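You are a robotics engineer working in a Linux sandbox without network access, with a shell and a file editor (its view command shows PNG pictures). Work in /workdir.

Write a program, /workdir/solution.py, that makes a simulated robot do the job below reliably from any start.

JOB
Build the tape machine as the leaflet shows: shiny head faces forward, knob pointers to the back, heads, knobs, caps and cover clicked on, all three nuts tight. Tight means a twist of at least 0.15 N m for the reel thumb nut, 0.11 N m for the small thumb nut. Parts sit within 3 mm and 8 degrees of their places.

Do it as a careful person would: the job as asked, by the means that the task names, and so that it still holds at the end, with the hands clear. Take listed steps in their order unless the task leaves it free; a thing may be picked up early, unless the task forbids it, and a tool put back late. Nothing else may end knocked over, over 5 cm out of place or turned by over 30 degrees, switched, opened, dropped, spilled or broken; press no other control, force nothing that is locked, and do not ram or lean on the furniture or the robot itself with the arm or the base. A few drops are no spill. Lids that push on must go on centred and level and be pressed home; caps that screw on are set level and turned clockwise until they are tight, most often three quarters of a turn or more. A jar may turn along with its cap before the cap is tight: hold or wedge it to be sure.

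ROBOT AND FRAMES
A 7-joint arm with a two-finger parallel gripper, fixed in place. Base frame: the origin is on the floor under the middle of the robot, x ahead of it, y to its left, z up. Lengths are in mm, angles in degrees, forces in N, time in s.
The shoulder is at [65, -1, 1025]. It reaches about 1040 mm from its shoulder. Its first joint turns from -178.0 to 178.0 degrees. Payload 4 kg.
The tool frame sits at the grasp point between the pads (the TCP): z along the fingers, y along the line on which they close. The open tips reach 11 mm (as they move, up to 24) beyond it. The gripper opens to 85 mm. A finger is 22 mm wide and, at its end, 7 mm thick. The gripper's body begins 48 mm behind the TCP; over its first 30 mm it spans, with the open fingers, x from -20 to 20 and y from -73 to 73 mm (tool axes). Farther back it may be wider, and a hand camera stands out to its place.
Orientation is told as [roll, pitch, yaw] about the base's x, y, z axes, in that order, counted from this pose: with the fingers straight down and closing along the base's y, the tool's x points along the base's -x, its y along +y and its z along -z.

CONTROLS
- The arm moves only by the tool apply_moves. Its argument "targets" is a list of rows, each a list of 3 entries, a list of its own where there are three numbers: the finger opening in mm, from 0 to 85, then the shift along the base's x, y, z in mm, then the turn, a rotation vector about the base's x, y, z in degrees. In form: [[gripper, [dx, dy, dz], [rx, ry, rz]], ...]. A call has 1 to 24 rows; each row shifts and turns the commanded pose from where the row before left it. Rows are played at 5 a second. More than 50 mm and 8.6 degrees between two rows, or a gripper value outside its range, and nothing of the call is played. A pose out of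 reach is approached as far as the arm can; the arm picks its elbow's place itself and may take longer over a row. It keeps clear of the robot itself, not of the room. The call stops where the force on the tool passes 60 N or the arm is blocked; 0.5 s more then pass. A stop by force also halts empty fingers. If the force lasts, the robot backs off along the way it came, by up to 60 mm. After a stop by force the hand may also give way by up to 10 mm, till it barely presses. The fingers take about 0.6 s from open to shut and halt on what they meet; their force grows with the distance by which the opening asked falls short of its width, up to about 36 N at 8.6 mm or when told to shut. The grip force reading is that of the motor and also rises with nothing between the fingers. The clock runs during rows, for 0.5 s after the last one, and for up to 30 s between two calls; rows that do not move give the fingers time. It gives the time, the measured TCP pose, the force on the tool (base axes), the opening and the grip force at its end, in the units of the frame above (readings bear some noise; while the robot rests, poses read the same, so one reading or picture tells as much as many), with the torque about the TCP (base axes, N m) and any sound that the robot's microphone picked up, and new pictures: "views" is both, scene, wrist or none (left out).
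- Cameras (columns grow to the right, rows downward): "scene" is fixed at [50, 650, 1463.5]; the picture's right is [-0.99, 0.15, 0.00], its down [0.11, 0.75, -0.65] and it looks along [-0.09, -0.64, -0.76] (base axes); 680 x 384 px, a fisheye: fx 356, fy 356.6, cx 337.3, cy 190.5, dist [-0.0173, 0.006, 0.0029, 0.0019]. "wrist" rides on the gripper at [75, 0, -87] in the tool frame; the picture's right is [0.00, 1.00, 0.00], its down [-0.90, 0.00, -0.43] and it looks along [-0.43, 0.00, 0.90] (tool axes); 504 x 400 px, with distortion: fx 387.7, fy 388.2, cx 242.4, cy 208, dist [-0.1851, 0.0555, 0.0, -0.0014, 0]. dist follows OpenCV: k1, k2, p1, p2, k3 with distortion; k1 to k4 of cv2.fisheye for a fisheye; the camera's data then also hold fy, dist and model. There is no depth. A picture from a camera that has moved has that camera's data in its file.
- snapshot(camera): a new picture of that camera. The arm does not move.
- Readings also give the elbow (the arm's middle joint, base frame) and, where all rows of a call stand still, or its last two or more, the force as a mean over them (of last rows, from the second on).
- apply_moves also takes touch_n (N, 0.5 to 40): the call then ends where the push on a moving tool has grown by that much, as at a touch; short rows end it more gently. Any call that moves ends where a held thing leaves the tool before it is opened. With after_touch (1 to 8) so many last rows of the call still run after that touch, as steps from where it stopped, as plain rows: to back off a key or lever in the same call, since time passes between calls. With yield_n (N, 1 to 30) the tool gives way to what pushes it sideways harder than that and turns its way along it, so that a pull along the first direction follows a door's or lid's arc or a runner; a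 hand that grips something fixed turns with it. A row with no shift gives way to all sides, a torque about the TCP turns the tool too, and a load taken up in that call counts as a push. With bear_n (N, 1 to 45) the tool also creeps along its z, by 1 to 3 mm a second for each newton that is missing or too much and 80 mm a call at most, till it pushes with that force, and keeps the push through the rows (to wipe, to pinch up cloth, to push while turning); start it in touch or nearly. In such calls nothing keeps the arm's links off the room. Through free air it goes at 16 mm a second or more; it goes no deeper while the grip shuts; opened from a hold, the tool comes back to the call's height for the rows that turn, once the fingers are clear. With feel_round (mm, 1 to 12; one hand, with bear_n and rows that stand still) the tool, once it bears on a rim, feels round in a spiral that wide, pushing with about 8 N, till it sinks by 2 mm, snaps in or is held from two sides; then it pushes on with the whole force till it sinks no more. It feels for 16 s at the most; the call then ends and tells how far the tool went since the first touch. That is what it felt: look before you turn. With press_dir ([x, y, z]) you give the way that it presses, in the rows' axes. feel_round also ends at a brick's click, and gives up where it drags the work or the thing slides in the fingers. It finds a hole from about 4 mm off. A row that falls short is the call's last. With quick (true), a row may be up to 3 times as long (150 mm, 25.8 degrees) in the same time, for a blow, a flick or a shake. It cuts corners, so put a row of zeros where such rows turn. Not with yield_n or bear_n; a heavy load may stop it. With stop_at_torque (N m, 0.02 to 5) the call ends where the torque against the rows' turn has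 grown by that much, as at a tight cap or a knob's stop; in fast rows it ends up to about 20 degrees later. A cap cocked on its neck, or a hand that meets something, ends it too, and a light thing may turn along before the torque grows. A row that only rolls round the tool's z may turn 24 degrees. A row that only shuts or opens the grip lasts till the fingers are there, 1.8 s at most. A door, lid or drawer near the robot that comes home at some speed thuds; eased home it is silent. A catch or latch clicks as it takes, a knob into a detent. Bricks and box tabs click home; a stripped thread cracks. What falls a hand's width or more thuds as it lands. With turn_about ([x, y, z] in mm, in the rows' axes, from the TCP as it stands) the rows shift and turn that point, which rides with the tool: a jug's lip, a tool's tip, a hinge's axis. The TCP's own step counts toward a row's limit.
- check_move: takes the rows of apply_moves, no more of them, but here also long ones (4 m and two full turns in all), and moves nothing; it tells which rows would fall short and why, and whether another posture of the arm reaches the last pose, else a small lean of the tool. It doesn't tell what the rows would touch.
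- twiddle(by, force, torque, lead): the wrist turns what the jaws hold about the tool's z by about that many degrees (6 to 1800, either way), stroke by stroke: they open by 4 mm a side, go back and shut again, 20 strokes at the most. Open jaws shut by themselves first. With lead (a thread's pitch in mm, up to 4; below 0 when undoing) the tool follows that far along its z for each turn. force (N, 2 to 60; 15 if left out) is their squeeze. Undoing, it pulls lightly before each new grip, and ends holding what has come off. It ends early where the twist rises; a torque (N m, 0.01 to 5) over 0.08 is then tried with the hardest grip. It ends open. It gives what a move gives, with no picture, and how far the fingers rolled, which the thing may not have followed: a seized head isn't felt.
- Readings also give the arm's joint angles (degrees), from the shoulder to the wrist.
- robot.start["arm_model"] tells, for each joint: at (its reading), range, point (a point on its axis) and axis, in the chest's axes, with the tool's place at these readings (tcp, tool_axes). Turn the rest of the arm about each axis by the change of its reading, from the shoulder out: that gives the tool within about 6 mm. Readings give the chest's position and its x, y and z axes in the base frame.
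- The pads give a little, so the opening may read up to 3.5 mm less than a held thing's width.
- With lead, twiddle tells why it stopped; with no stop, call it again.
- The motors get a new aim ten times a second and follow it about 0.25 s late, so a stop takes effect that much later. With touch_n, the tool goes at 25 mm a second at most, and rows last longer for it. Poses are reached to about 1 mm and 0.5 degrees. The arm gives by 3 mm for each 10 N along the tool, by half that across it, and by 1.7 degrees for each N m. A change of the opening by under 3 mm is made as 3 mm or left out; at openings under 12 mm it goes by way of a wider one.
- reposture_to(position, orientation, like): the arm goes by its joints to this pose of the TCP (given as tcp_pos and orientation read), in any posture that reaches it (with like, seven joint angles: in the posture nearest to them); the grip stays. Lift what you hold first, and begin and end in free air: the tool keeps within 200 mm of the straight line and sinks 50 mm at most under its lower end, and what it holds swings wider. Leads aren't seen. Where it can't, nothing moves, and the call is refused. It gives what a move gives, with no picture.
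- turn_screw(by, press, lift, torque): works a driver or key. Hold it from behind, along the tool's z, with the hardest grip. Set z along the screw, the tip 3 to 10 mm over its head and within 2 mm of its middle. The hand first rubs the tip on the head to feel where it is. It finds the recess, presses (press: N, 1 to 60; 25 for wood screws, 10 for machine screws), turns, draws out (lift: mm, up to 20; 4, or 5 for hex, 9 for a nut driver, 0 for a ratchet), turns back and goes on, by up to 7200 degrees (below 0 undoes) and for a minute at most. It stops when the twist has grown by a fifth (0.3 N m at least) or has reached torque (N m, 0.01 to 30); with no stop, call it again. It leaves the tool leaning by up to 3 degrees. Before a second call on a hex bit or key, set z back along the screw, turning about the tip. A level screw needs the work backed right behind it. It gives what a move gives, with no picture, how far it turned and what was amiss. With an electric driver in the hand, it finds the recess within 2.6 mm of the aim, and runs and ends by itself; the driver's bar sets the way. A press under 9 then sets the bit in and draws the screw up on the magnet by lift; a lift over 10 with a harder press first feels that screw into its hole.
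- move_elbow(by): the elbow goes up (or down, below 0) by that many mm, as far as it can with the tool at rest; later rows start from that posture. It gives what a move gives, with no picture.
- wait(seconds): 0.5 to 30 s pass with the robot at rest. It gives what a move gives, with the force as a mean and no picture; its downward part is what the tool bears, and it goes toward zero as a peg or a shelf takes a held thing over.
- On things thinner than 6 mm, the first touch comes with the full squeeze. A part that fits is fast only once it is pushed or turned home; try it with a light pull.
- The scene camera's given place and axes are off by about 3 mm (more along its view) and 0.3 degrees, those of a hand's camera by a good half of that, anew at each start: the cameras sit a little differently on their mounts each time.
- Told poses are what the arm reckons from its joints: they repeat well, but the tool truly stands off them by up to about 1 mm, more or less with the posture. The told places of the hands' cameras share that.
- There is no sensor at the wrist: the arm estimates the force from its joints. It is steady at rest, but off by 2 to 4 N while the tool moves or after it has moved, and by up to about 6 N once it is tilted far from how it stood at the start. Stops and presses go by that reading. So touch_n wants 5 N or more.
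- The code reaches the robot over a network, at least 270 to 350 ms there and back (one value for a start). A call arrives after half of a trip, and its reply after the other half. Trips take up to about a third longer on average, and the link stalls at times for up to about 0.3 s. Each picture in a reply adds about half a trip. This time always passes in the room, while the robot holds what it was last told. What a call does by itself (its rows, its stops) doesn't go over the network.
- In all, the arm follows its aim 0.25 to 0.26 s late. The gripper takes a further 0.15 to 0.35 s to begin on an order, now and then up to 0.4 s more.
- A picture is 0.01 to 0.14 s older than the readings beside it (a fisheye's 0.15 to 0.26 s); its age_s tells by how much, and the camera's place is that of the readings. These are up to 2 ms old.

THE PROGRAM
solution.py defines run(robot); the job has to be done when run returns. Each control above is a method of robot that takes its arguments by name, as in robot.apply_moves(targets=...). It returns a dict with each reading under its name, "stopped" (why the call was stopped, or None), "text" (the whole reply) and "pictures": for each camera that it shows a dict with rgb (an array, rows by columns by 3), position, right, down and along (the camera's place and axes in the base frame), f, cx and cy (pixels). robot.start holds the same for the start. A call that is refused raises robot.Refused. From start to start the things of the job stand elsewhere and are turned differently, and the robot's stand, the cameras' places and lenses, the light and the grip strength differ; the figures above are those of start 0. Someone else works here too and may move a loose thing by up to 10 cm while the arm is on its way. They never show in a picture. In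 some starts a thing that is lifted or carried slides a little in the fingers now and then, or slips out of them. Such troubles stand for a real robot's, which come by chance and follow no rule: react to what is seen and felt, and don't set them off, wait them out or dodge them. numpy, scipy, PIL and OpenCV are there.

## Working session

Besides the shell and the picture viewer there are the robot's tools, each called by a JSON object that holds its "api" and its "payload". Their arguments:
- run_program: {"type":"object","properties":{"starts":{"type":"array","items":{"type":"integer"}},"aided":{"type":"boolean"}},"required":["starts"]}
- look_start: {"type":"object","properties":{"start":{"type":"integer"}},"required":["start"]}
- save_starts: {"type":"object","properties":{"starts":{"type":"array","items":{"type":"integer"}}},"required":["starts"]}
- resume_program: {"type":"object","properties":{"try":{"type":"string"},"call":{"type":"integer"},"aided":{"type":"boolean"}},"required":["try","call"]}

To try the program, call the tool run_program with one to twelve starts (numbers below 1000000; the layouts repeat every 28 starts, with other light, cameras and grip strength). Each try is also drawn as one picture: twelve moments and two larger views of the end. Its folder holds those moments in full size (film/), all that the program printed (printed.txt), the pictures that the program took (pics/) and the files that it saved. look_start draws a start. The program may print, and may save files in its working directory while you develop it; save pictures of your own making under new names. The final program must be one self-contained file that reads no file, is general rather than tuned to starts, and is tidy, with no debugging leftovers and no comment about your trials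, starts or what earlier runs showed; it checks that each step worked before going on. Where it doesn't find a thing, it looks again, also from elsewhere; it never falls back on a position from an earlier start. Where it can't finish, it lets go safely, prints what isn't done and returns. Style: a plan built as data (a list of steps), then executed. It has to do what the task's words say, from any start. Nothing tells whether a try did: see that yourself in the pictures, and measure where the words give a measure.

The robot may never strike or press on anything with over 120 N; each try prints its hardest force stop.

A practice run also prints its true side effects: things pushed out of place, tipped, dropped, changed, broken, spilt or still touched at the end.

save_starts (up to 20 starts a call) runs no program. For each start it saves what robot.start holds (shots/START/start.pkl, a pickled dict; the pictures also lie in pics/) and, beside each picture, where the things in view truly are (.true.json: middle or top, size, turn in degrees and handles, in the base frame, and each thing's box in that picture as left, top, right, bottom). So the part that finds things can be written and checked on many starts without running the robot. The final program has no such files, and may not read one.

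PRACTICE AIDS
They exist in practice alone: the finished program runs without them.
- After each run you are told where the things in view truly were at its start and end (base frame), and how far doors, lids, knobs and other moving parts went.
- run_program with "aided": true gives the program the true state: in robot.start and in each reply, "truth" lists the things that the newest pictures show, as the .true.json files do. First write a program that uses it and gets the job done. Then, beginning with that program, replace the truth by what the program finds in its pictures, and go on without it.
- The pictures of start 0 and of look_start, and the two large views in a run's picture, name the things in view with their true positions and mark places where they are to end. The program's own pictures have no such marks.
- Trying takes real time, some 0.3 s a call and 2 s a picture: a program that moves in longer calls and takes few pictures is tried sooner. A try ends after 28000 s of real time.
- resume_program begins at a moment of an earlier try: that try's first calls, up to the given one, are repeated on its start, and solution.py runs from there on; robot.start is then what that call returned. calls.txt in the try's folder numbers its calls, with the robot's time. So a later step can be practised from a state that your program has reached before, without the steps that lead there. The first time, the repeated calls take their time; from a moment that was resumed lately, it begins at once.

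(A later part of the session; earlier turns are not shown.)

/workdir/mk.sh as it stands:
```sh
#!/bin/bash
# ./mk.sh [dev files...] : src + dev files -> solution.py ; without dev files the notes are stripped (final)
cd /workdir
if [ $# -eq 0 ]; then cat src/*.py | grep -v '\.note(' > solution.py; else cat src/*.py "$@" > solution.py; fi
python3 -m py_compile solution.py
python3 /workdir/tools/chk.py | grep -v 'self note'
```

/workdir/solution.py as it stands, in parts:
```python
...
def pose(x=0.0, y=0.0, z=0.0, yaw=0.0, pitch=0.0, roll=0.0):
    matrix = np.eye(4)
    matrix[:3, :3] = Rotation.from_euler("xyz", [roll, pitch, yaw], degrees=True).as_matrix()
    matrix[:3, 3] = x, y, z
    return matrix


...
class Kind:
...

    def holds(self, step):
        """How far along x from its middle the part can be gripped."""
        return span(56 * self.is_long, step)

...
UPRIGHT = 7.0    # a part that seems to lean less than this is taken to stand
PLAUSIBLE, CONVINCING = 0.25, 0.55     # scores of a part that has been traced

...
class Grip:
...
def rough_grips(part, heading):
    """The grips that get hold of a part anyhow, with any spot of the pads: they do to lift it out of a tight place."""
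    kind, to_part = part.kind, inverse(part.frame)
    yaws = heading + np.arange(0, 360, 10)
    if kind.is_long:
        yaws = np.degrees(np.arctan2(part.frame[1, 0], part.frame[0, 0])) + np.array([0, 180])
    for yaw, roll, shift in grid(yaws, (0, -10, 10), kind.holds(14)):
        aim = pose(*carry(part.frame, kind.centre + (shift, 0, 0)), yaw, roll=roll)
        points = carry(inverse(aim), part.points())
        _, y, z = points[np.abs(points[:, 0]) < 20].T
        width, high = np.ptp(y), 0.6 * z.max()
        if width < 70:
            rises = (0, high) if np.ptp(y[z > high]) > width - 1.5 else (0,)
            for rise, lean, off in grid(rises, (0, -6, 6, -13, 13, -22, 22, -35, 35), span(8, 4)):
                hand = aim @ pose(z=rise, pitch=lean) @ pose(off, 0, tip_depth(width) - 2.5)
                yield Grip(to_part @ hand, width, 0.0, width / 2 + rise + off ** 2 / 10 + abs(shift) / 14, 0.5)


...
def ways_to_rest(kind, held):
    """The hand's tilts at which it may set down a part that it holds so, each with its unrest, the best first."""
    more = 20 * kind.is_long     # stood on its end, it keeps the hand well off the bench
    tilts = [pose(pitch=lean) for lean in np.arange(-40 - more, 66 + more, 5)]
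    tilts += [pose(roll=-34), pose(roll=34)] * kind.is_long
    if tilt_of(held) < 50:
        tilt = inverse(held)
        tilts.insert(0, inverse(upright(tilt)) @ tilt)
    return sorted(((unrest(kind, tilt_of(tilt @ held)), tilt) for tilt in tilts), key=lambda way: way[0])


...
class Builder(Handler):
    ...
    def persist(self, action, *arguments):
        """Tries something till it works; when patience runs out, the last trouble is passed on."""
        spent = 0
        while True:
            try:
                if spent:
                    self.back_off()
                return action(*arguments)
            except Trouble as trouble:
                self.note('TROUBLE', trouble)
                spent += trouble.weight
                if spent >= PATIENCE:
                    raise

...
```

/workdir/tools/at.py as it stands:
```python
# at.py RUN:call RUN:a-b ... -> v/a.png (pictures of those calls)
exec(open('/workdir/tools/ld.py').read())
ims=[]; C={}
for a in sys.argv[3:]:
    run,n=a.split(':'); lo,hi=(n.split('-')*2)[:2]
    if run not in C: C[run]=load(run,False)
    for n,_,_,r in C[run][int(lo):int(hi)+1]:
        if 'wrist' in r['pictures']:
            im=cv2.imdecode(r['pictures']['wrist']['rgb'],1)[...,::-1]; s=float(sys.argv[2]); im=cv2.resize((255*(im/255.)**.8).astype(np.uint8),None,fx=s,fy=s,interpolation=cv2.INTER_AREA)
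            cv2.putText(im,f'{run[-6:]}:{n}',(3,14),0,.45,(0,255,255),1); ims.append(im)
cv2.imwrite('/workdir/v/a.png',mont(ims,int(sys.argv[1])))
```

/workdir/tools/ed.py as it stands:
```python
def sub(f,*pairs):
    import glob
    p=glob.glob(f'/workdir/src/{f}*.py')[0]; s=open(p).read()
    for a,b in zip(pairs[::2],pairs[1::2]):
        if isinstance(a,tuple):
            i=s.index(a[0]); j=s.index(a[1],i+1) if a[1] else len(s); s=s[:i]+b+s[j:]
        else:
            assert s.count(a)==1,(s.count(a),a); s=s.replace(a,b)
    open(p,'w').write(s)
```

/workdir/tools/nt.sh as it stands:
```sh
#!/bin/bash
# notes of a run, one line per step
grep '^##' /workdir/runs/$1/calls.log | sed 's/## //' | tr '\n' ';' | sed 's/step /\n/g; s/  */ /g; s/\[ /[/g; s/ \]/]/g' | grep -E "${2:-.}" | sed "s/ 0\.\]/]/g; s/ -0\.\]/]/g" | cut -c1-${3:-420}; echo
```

View /workdir/v/a.png

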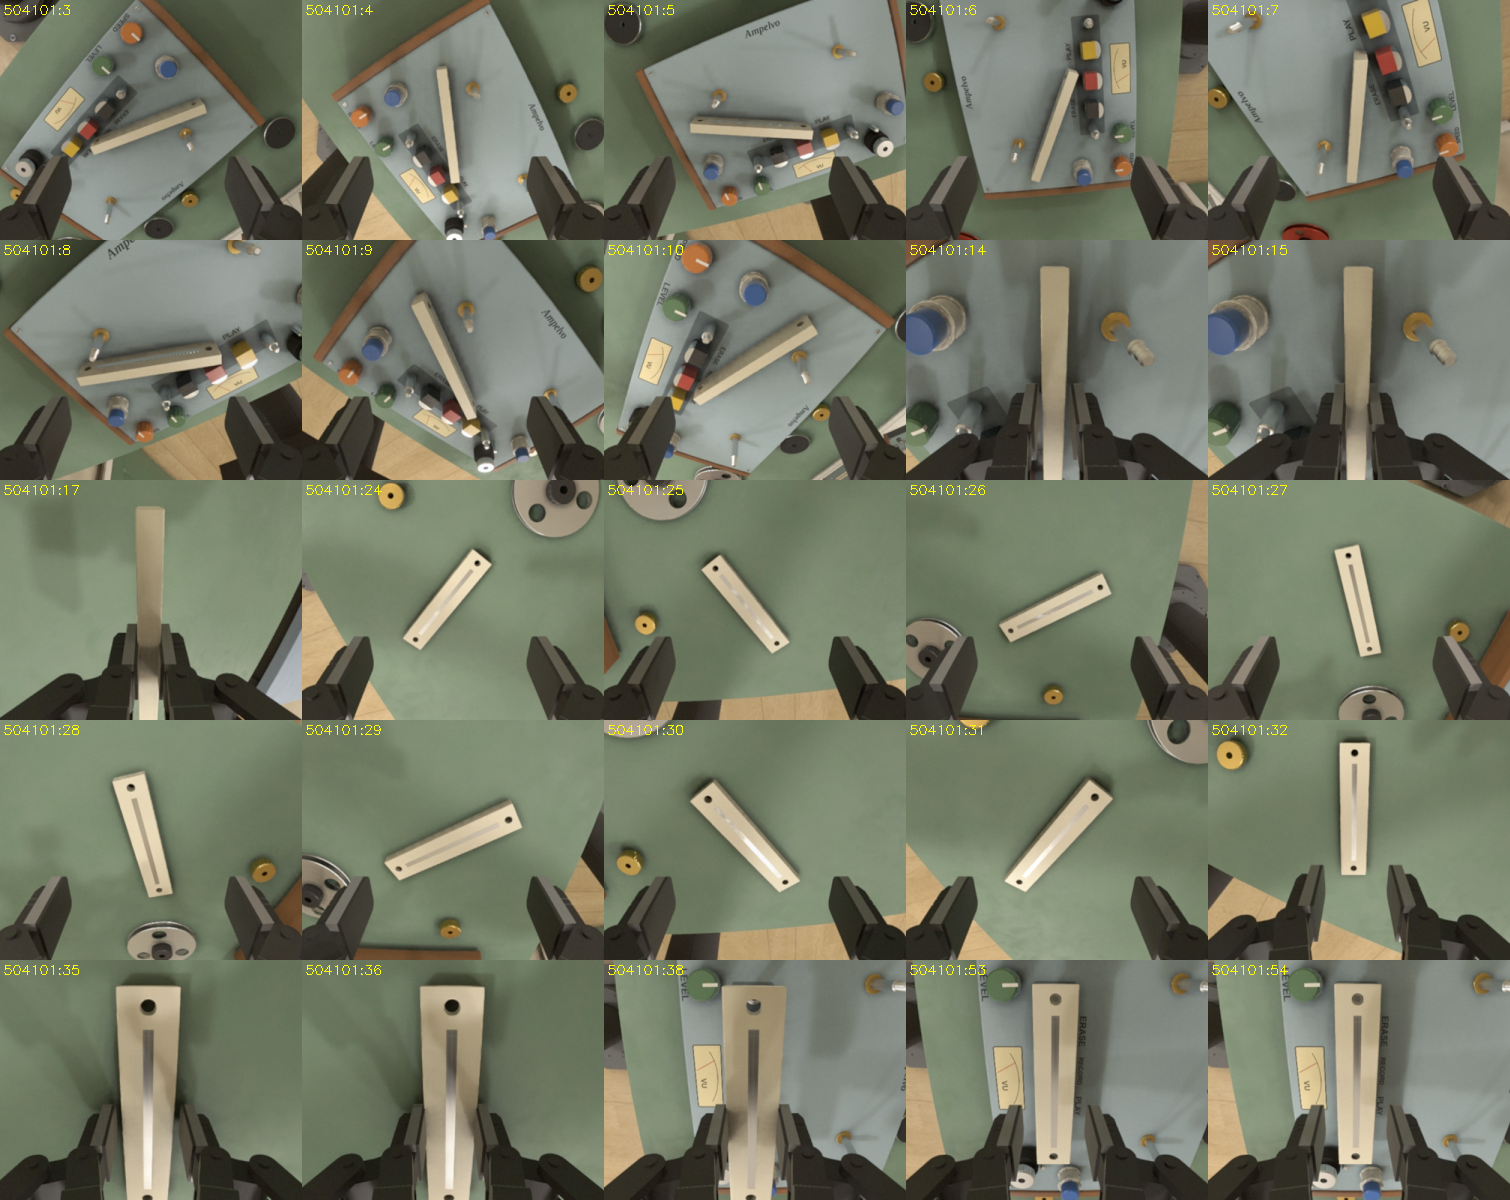

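{"api": "resume_program", "payload": {"try": "037_start504090", "call": 555, "aided": true}}

```text
start 504090: the program ran to its end; ended at 2152 s after 55 calls; force stops 0; side effects: none; picture: runs/039_start504090/film.png
truly, at the start (base frame, mm): tape machine chassis middle [462.0, 121.0, 792.0], turned 85.0 degrees; reel platter middle [433.0, 543.0, 745.0], turned 60.0 degrees; full reel middle [522.0, 401.0, 752.0], turned 159.0 degrees; guide roller middle [422.0, 465.0, 749.0], turned 48.0 degrees; reel platter middle [607.0, -147.0, 745.0], turned 10.0 degrees; empty reel middle [630.0, -281.0, 752.0], turned 53.0 degrees; guide roller middle [364.0, -144.0, 749.0], turned -14.0 degrees; rubber pinch roller middle [371.0, -251.0, 749.0], turned -124.0 degrees; reel thumb nut middle [681.0, 118.0, 747.0], turned -17.0 degrees; roller cap middle [530.0, 507.0, 746.0], turned -92.0 degrees; speed knob middle [619.0, 222.0, 749.0], turned -117.0 degrees; reel thumb nut middle [442.0, -147.0, 747.0], turned -2.0 degrees; roller cap middle [455.0, -342.0, 746.0], turned -147.0 degrees; level knob middle [520.0, -120.0, 749.0], turned 154.0 degrees; erase head middle [268.0, 178.0, 750.0], turned -75.0 degrees; record head middle [623.0, 24.0, 750.0], turned 168.0 degrees
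truly, at the end (base frame, mm): tape machine chassis middle [462.0, 121.0, 792.0], turned 85.0 degrees; reel platter middle [433.0, 543.0, 745.0], turned 60.0 degrees; full reel middle [522.0, 401.0, 752.0], turned 159.0 degrees; guide roller middle [507.0, 235.0, 809.0], turned 132.0 degrees; guide roller middle [486.0, 0.0, 809.0], turned -130.0 degrees; rubber pinch roller middle [551.0, 207.0, 809.0], turned 136.0 degrees; reel thumb nut middle [681.0, 118.0, 747.0], turned -17.0 degrees; roller cap middle [486.0, 0.0, 825.0], turned -147.0 degrees; speed knob middle [539.0, -5.0, 809.0], turned 84.0 degrees; reel thumb nut middle [442.0, -147.0, 747.0], turned -2.0 degrees; roller cap middle [508.0, 235.0, 825.0], turned -35.0 degrees; level knob middle [543.0, 43.0, 809.0], turned 86.0 degrees; small thumb nut middle [551.0, 207.0, 825.0], turned 175.0 degrees; head cover middle [514.0, 116.0, 828.0], turned -95.0 degrees; tape machine leaflet middle [855.0, 168.0, 873.0], turned -100.0 degrees
20 head cover does not stand on the bench; OK
cpu 72 calls 55
```

{"api": "resume_program", "payload": {"try": "037_start504104", "call": 500, "aided": true}}

```text
start 504104: the program ran to its end; ended at 1798 s after 53 calls; force stops 0; side effects: none; picture: runs/040_start504104/film.png
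truly, at the start (base frame, mm): tape machine chassis middle [521.0, -27.0, 792.0], turned 167.0 degrees; reel platter middle [580.0, 245.0, 745.0], turned -175.0 degrees; full reel middle [530.0, 394.0, 752.0], turned -135.0 degrees; guide roller middle [305.0, 88.0, 749.0], turned 11.0 degrees; reel platter middle [726.0, -270.0, 745.0], turned 111.0 degrees; empty reel middle [513.0, -439.0, 752.0], turned 11.0 degrees; guide roller middle [323.0, -315.0, 749.0], turned -121.0 degrees; rubber pinch roller middle [500.0, -316.0, 749.0], turned 24.0 degrees; reel thumb nut middle [403.0, 207.0, 747.0], turned 1.0 degrees; roller cap middle [511.0, 208.0, 746.0], turned -76.0 degrees; speed knob middle [682.0, 309.0, 749.0], turned 165.0 degrees; reel thumb nut middle [416.0, -472.0, 747.0], turned 110.0 degrees; roller cap middle [663.0, -400.0, 746.0], turned 168.0 degrees; level knob middle [317.0, -217.0, 749.0], turned 21.0 degrees; erase head middle [450.0, 208.0, 750.0], turned 134.0 degrees; record head middle [328.0, -389.0, 750.0], turned -144.0 degrees
truly, at the end (base frame, mm): tape machine chassis middle [521.0, -27.0, 792.0], turned 167.0 degrees; full reel middle [530.0, 394.0, 752.0], turned -135.0 degrees; reel platter middle [726.0, -270.0, 745.0], turned 111.0 degrees; empty reel middle [513.0, -439.0, 752.0], turned 11.0 degrees; guide roller middle [414.0, 34.0, 809.0], turned -124.0 degrees; rubber pinch roller middle [448.0, 73.0, 809.0], turned 170.0 degrees; reel thumb nut middle [403.0, 207.0, 747.0], turned 1.0 degrees; roller cap middle [414.0, 34.0, 825.0], turned 144.0 degrees; speed knob middle [656.0, 32.0, 809.0], turned 168.0 degrees; reel thumb nut middle [416.0, -472.0, 747.0], turned 110.0 degrees; level knob middle [609.0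, 43.0, 809.0], turned 168.0 degrees; small thumb nut middle [448.0, 73.0, 825.0], turned -121.0 degrees; head cover middle [533.0, 24.0, 828.0], turned 167.0 degrees; tape machine leaflet middle [825.0, 60.0, 873.0], turned -90.0 degrees
20 head cover does not stand on the bench; OK
cpu 63 calls 53
```

{"api": "resume_program", "payload": {"try": "037_start504097", "call": 856, "aided": true}}

```text
start 504097: the program ran to its end; ended at 3050 s after 37 calls; force stops 0; side effects: none; picture: runs/041_start504097/film.png
truly, at the start (base frame, mm): tape machine chassis middle [533.0, -64.0, 792.0], turned -7.0 degrees; reel platter middle [485.0, 438.0, 745.0], turned -13.0 degrees; full reel middle [622.0, 302.0, 752.0], turned -50.0 degrees; guide roller middle [424.0, 165.0, 749.0], turned -110.0 degrees; reel platter middle [604.0, -269.0, 745.0], turned 25.0 degrees; empty reel middle [412.0, -293.0, 752.0], turned 87.0 degrees; guide roller middle [572.0, -481.0, 749.0], turned -146.0 degrees; rubber pinch roller middle [381.0, -395.0, 749.0], turned -177.0 degrees; reel thumb nut middle [410.0, 416.0, 747.0], turned 162.0 degrees; speed knob middle [340.0, 118.0, 749.0], turned 57.0 degrees; reel thumb nut middle [293.0, -313.0, 747.0], turned 106.0 degrees; level knob middle [532.0, -250.0, 749.0], turned 48.0 degrees; erase head middle [492.0, 187.0, 750.0], turned -152.0 degrees; record head middle [424.0, -444.0, 750.0], turned 100.0 degrees; playback head middle [275.0, 84.0, 750.0], turned 163.0 degrees; small thumb nut middle [277.0, -391.0, 746.0], turned 62.0 degrees
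truly, at the end (base frame, mm): tape machine chassis middle [533.0, -64.0, 792.0], turned -7.0 degrees; full reel middle [463.0, -11.0, 822.0], turned -57.0 degrees; guide roller middle [412.0, -85.0, 809.0], turned -88.0 degrees; reel platter middle [612.0, -28.0, 805.0], turned 48.0 degrees; empty reel middle [612.0, -28.0, 822.0], turned -8.0 degrees; guide roller middle [646.0, -113.0, 809.0], turned -144.0 degrees; rubber pinch roller middle [616.0, -155.0, 809.0], turned 106.0 degrees; reel thumb nut middle [410.0, 416.0, 747.0], turned 162.0 degrees; roller cap middle [646.0, -113.0, 825.0], turned -119.0 degrees; speed knob middle [405.0, -137.0, 809.0], turned -6.0 degrees; reel thumb nut middle [293.0, -313.0, 747.0], turned 106.0 degrees; roller cap middle [412.0, -85.0, 825.0], turned -33.0 degrees; level knob middle [453.0, -143.0, 809.0], turned -7.0 degrees; small thumb nut middle [616.0, -156.0, 825.0], turned -141.0 degrees; head cover middle [527.0, -116.0, 828.0], turned 173.0 degrees; tape machine leaflet middle [869.0, -28.0, 873.0], turned -101.0 degrees
OK
cpu 20 calls 37
```

```bash
cd /workdir; ls runs | tail -5; for r in 039_start504090 040_start504104 041_start504097; do tools/nt.sh $r . 1500; done; python3 tools/at.py 8 .38 039_start504090:0-60 040_start504104:0-60 041_start504097:0-40
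```

```text
037_start7033
038_start504101
039_start504090
040_start504104
041_start504097
guesses [([536.0, 103.0, 812.0], np.float64(1.18))];examined [535.46 102.91 812.04] 90.01 1.06;rescue 10.6 241.3 0.0 False;closed 10.7 10.01;put down [500.93 -285.82 772.13] 205.6 34.0 56.01;TROUBLE the head cover does not stand on the bench;guesses [([440.0, -282.0, 746.0], np.float64(1.66))];examined [440.55 -282.15 746.25] 0.93 1.68;hover head cover [439.96 -281.8 740.] True 0.7 True 0.0;low head cover [0.61 -0.14] 0.8;closed 28.1 28;gauge [0.21 -0.09] 0.17 0.8;gauge [-0.64 -0.44] 0.15 0.53;deck [-0.32 0.06] 84 0.7;at [-0.12 0.14 1.45] 0.28;in grip True [0.56 0.17 0.04];touch 1.24;press 1.24 True;result [-0.42 0.24] 0.02 0.77;

guesses [([498.0, 138.0, 746.0], np.float64(1.44))];examined [498.1 137.99 746.28] 178.9 1.16;rescue 8.0 173.69 30.02 False;closed 28.1 28;put down [393.05 -288.81 853.45] 276.15 85.0 64.65;TROUBLE the head cover does not stand on the bench;guesses [([396.0, -284.0, 746.0], np.float64(1.78))];examined [396.3 -284.52 746.04] 3.88 1.63;hover head cover [395.93 -284.55 740.] True 0.73 True 0.0;low head cover [0.22 -0.02] 0.83;closed 28.1 28;gauge [-0.11 -0.11] 0.01 0.83;gauge [-0.01 0.25] 0.0 0.64;deck [-0.02 -0.15] 79 0.71;at [-0.4 0.04 1.19] 0.22;in grip True [0.03 -0.25 0.09];touch 1.28;press 1.28 True;result [-0.03 0.02] 0.15 0.8;

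guesses [([595.0, -72.0, 851.0], np.float64(0.92))];examined [594.89 -71.89 850.19] 6.14 0.83;rescue 0.0 234.62 0.0 False;closed 28.7 30;put down [549.8 149.13 779.71] 240.09 0.0 0.0;hover empty reel [548.21 150.45 740.] True 0.4 True 0.0;low empty reel [0.97 0.25] 0.72;closed 29.6 30;gauge [-0.24 0.12] 0.0 0.7;gauge [0.04 -0.01] 0.0 0.66;deck [-0.05 -0.19] 83 0.68;at [-1.02 -0.1 0.38] 0.5;result [-0.23 0.29] 0.0 0.73;
```

View /workdir/v/a.png

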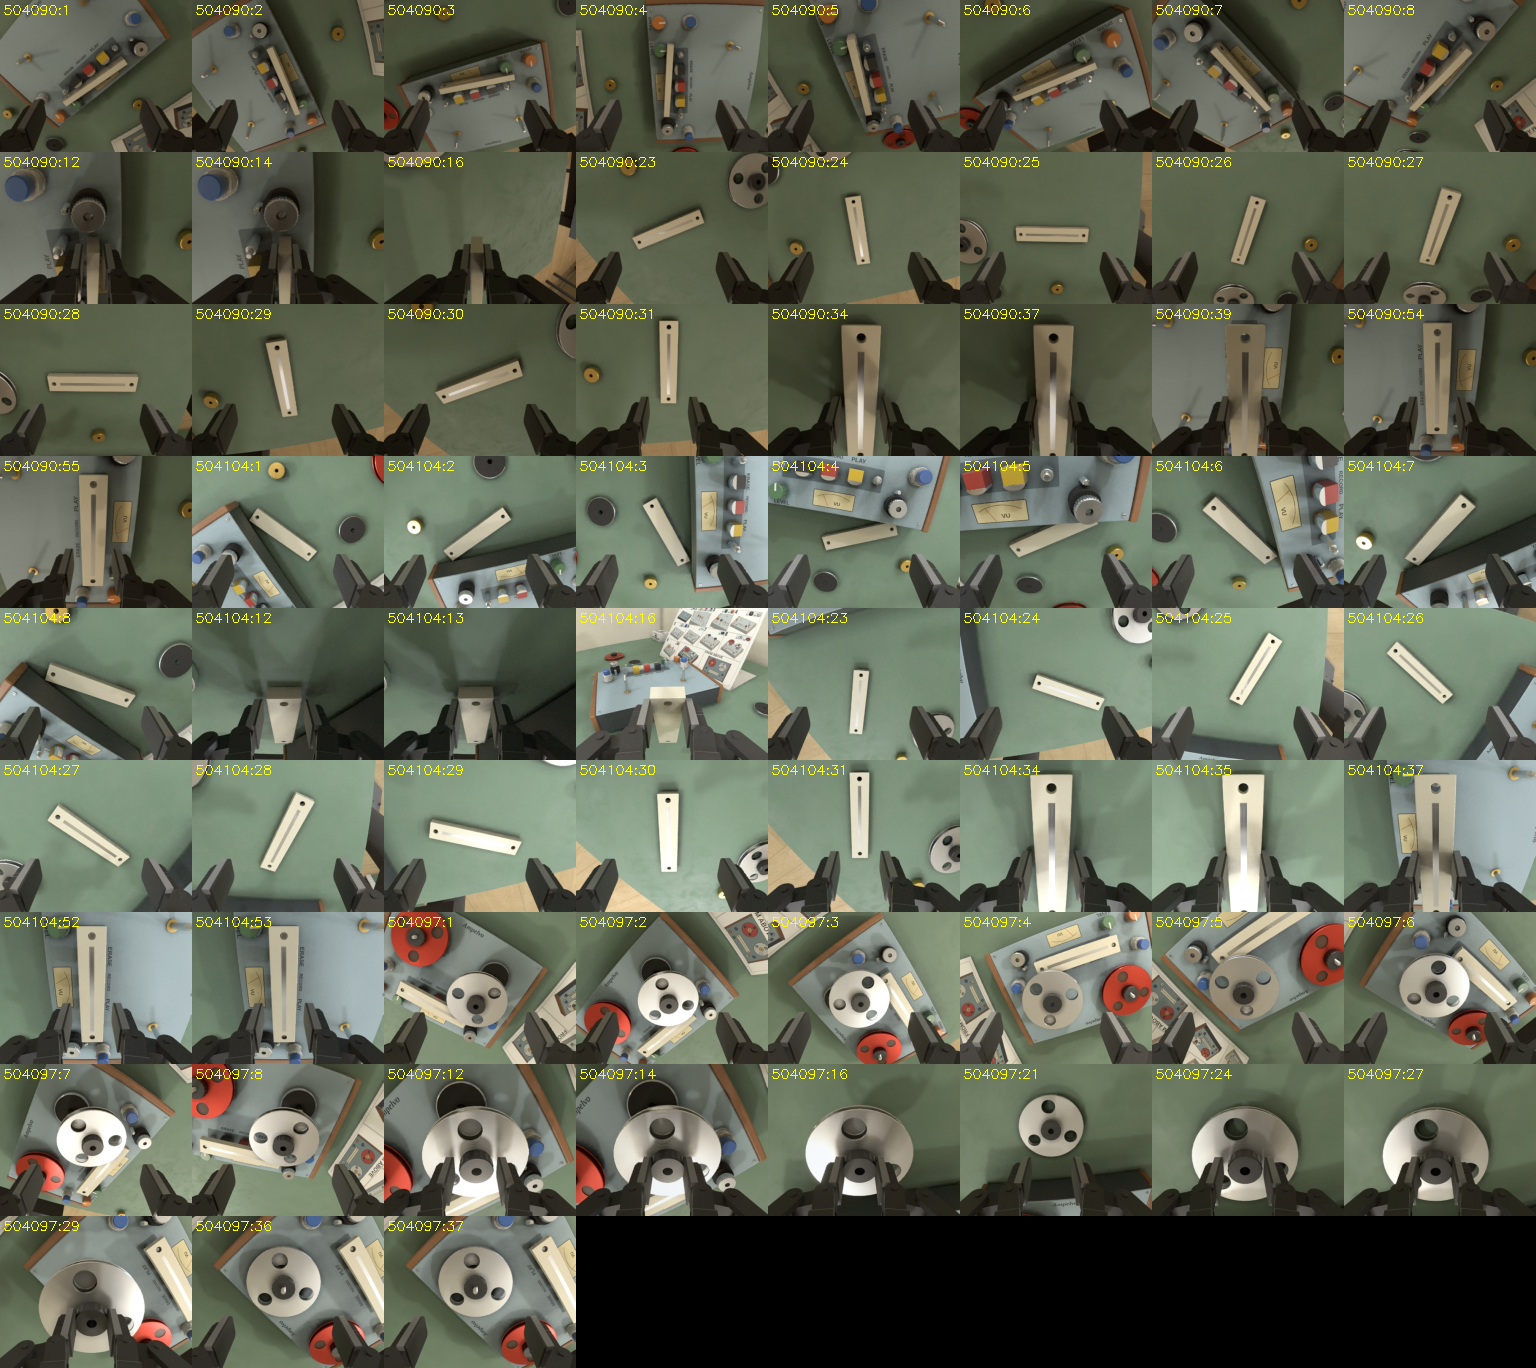

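```bash
cd /workdir; cat > /tmp/e.py <<'EOF'
exec(open('/workdir/tools/ed.py').read())
sub('85',
'''    except Trouble as trouble:
        print(f"Stopped: {trouble}.")
''','''    except Exception as trouble:     # whatever it is, the hand still has to let go safely
        print(f"Stopped: {trouble}.")
''')
sub('75',
'''                yield Grip(to_part @ hand, width, 0.0, width / 2 + rise + off ** 2 / 10 + abs(shift) / 14, 0.5)
''','''                yield Grip(to_part @ hand, width, risk=width / 2 + rise + off ** 2 / 10 + abs(shift) / 14, margin=0.5)
''',
'''    tilts += [pose(roll=-34), pose(roll=34)] * kind.is_long
''','''    tilts += [pose(roll=-34), pose(roll=34)] * kind.is_long     # these tip it off its long edge
''')
sub('20','''    def holds(self, step):
        """How far along x from its middle the part can be gripped."""
''','''    def holds(self, step):
        """The places along x, a step apart, at which the part can be gripped."""
''')
sub('70','PLAUSIBLE, CONVINCING = 0.25, 0.55     #','PLAUSIBLE, CONVINCING = 0.25, 0.55    #')
EOF
python3 /tmp/e.py; ./mk.sh; python3 tools/chk.py x; awk 'length>120' solution.py; grep -n 'note(\|pickle\|open(' solution.py; wc -l solution.py; rm -rf src_042; cp -r src src_042; cp solution.py solution_042.py; cat tools/fin.py; echo; cat tools/ve.py
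```

```text
unused: ['CHASSIS_TOP', 'YELLOWER', 'climb', 'errors', 'examined', 'free', 'grips', 'is_on', 'judge', 'mounting', 'polar', 'righting', 'run', 'searches', 'shown', 'taking', 'unpack']
2019 solution.py
exec(open('/workdir/tools/ld.py').read())
import json
ims=[]
for d in sorted(glob.glob(f'/workdir/runs/{sys.argv[1]}_*')):
    J=sorted(glob.glob(d+'/pics/*_wrist.json'),key=lambda j:int(os.path.basename(j).split('_')[0])); seq=[]
    for j in J:
        c=json.load(open(j)); a,dn,r=(np.array(c[k]) for k in('along','down','right'))
        x=0.43*a+0.903*dn
        seq.append((int(os.path.basename(j).split('_')[0]),round(np.degrees(np.arcsin(-x[2]))),round(c['position'][2])))
    print(d[-4:],len(J),'high/odd views:',[s for s in seq if s[0]>26 and (s[2]>1012 and abs(s[1])>2 or s[1] in(5,-8,-9,-7))])
    pick=[J[-1]]
    ims.append(cv2.imread(J[-1].replace('json','png')))
    cv2.putText(ims[-1],d[-4:],(10,25),0,.8,(0,255,255),2)
cv2.imwrite('/workdir/v/a.png',cv2.resize(mont(ims,4),None,fx=.85,fy=.85,interpolation=cv2.INTER_AREA))

exec(open('/workdir/tools/ld.py').read())
KK=dict(FR=FULL_REEL,ER=EMPTY_REEL,G=GUIDE_ROLLER,P=PLATTER,PR=PINCH_ROLLER,N=REEL_NUT,K=CAP,SK=SPEED_KNOB,LK=LEVEL_KNOB,E=ERASE_HEAD,R=RECORD_HEAD,PB=PLAY_HEAD,SN=SMALL_NUT,CV=COVER)
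for l in open(sys.argv[1]):
    a=l.split('|'); st,_,x,y,w=a[0].split(); deck=pose(float(x),float(y),DECK_Z,float(w)); W=[]
    for e in a[1:]:
        k,*v=e.split(); v=np.array(v,float); k=KK[k]
        d=min((v[:3]-carry(deck@pose(*s.seat),k.centre) for s in PLAN if s.kind is k),key=length)
        W.append((length(d[:2]),abs(d[2]),k.misturn(pose(yaw=v[3]),deck) if len(v)>3 else 0))
    print(st,len(W),'parts; worst level/height/turn',np.max(W,0).round(1))
```

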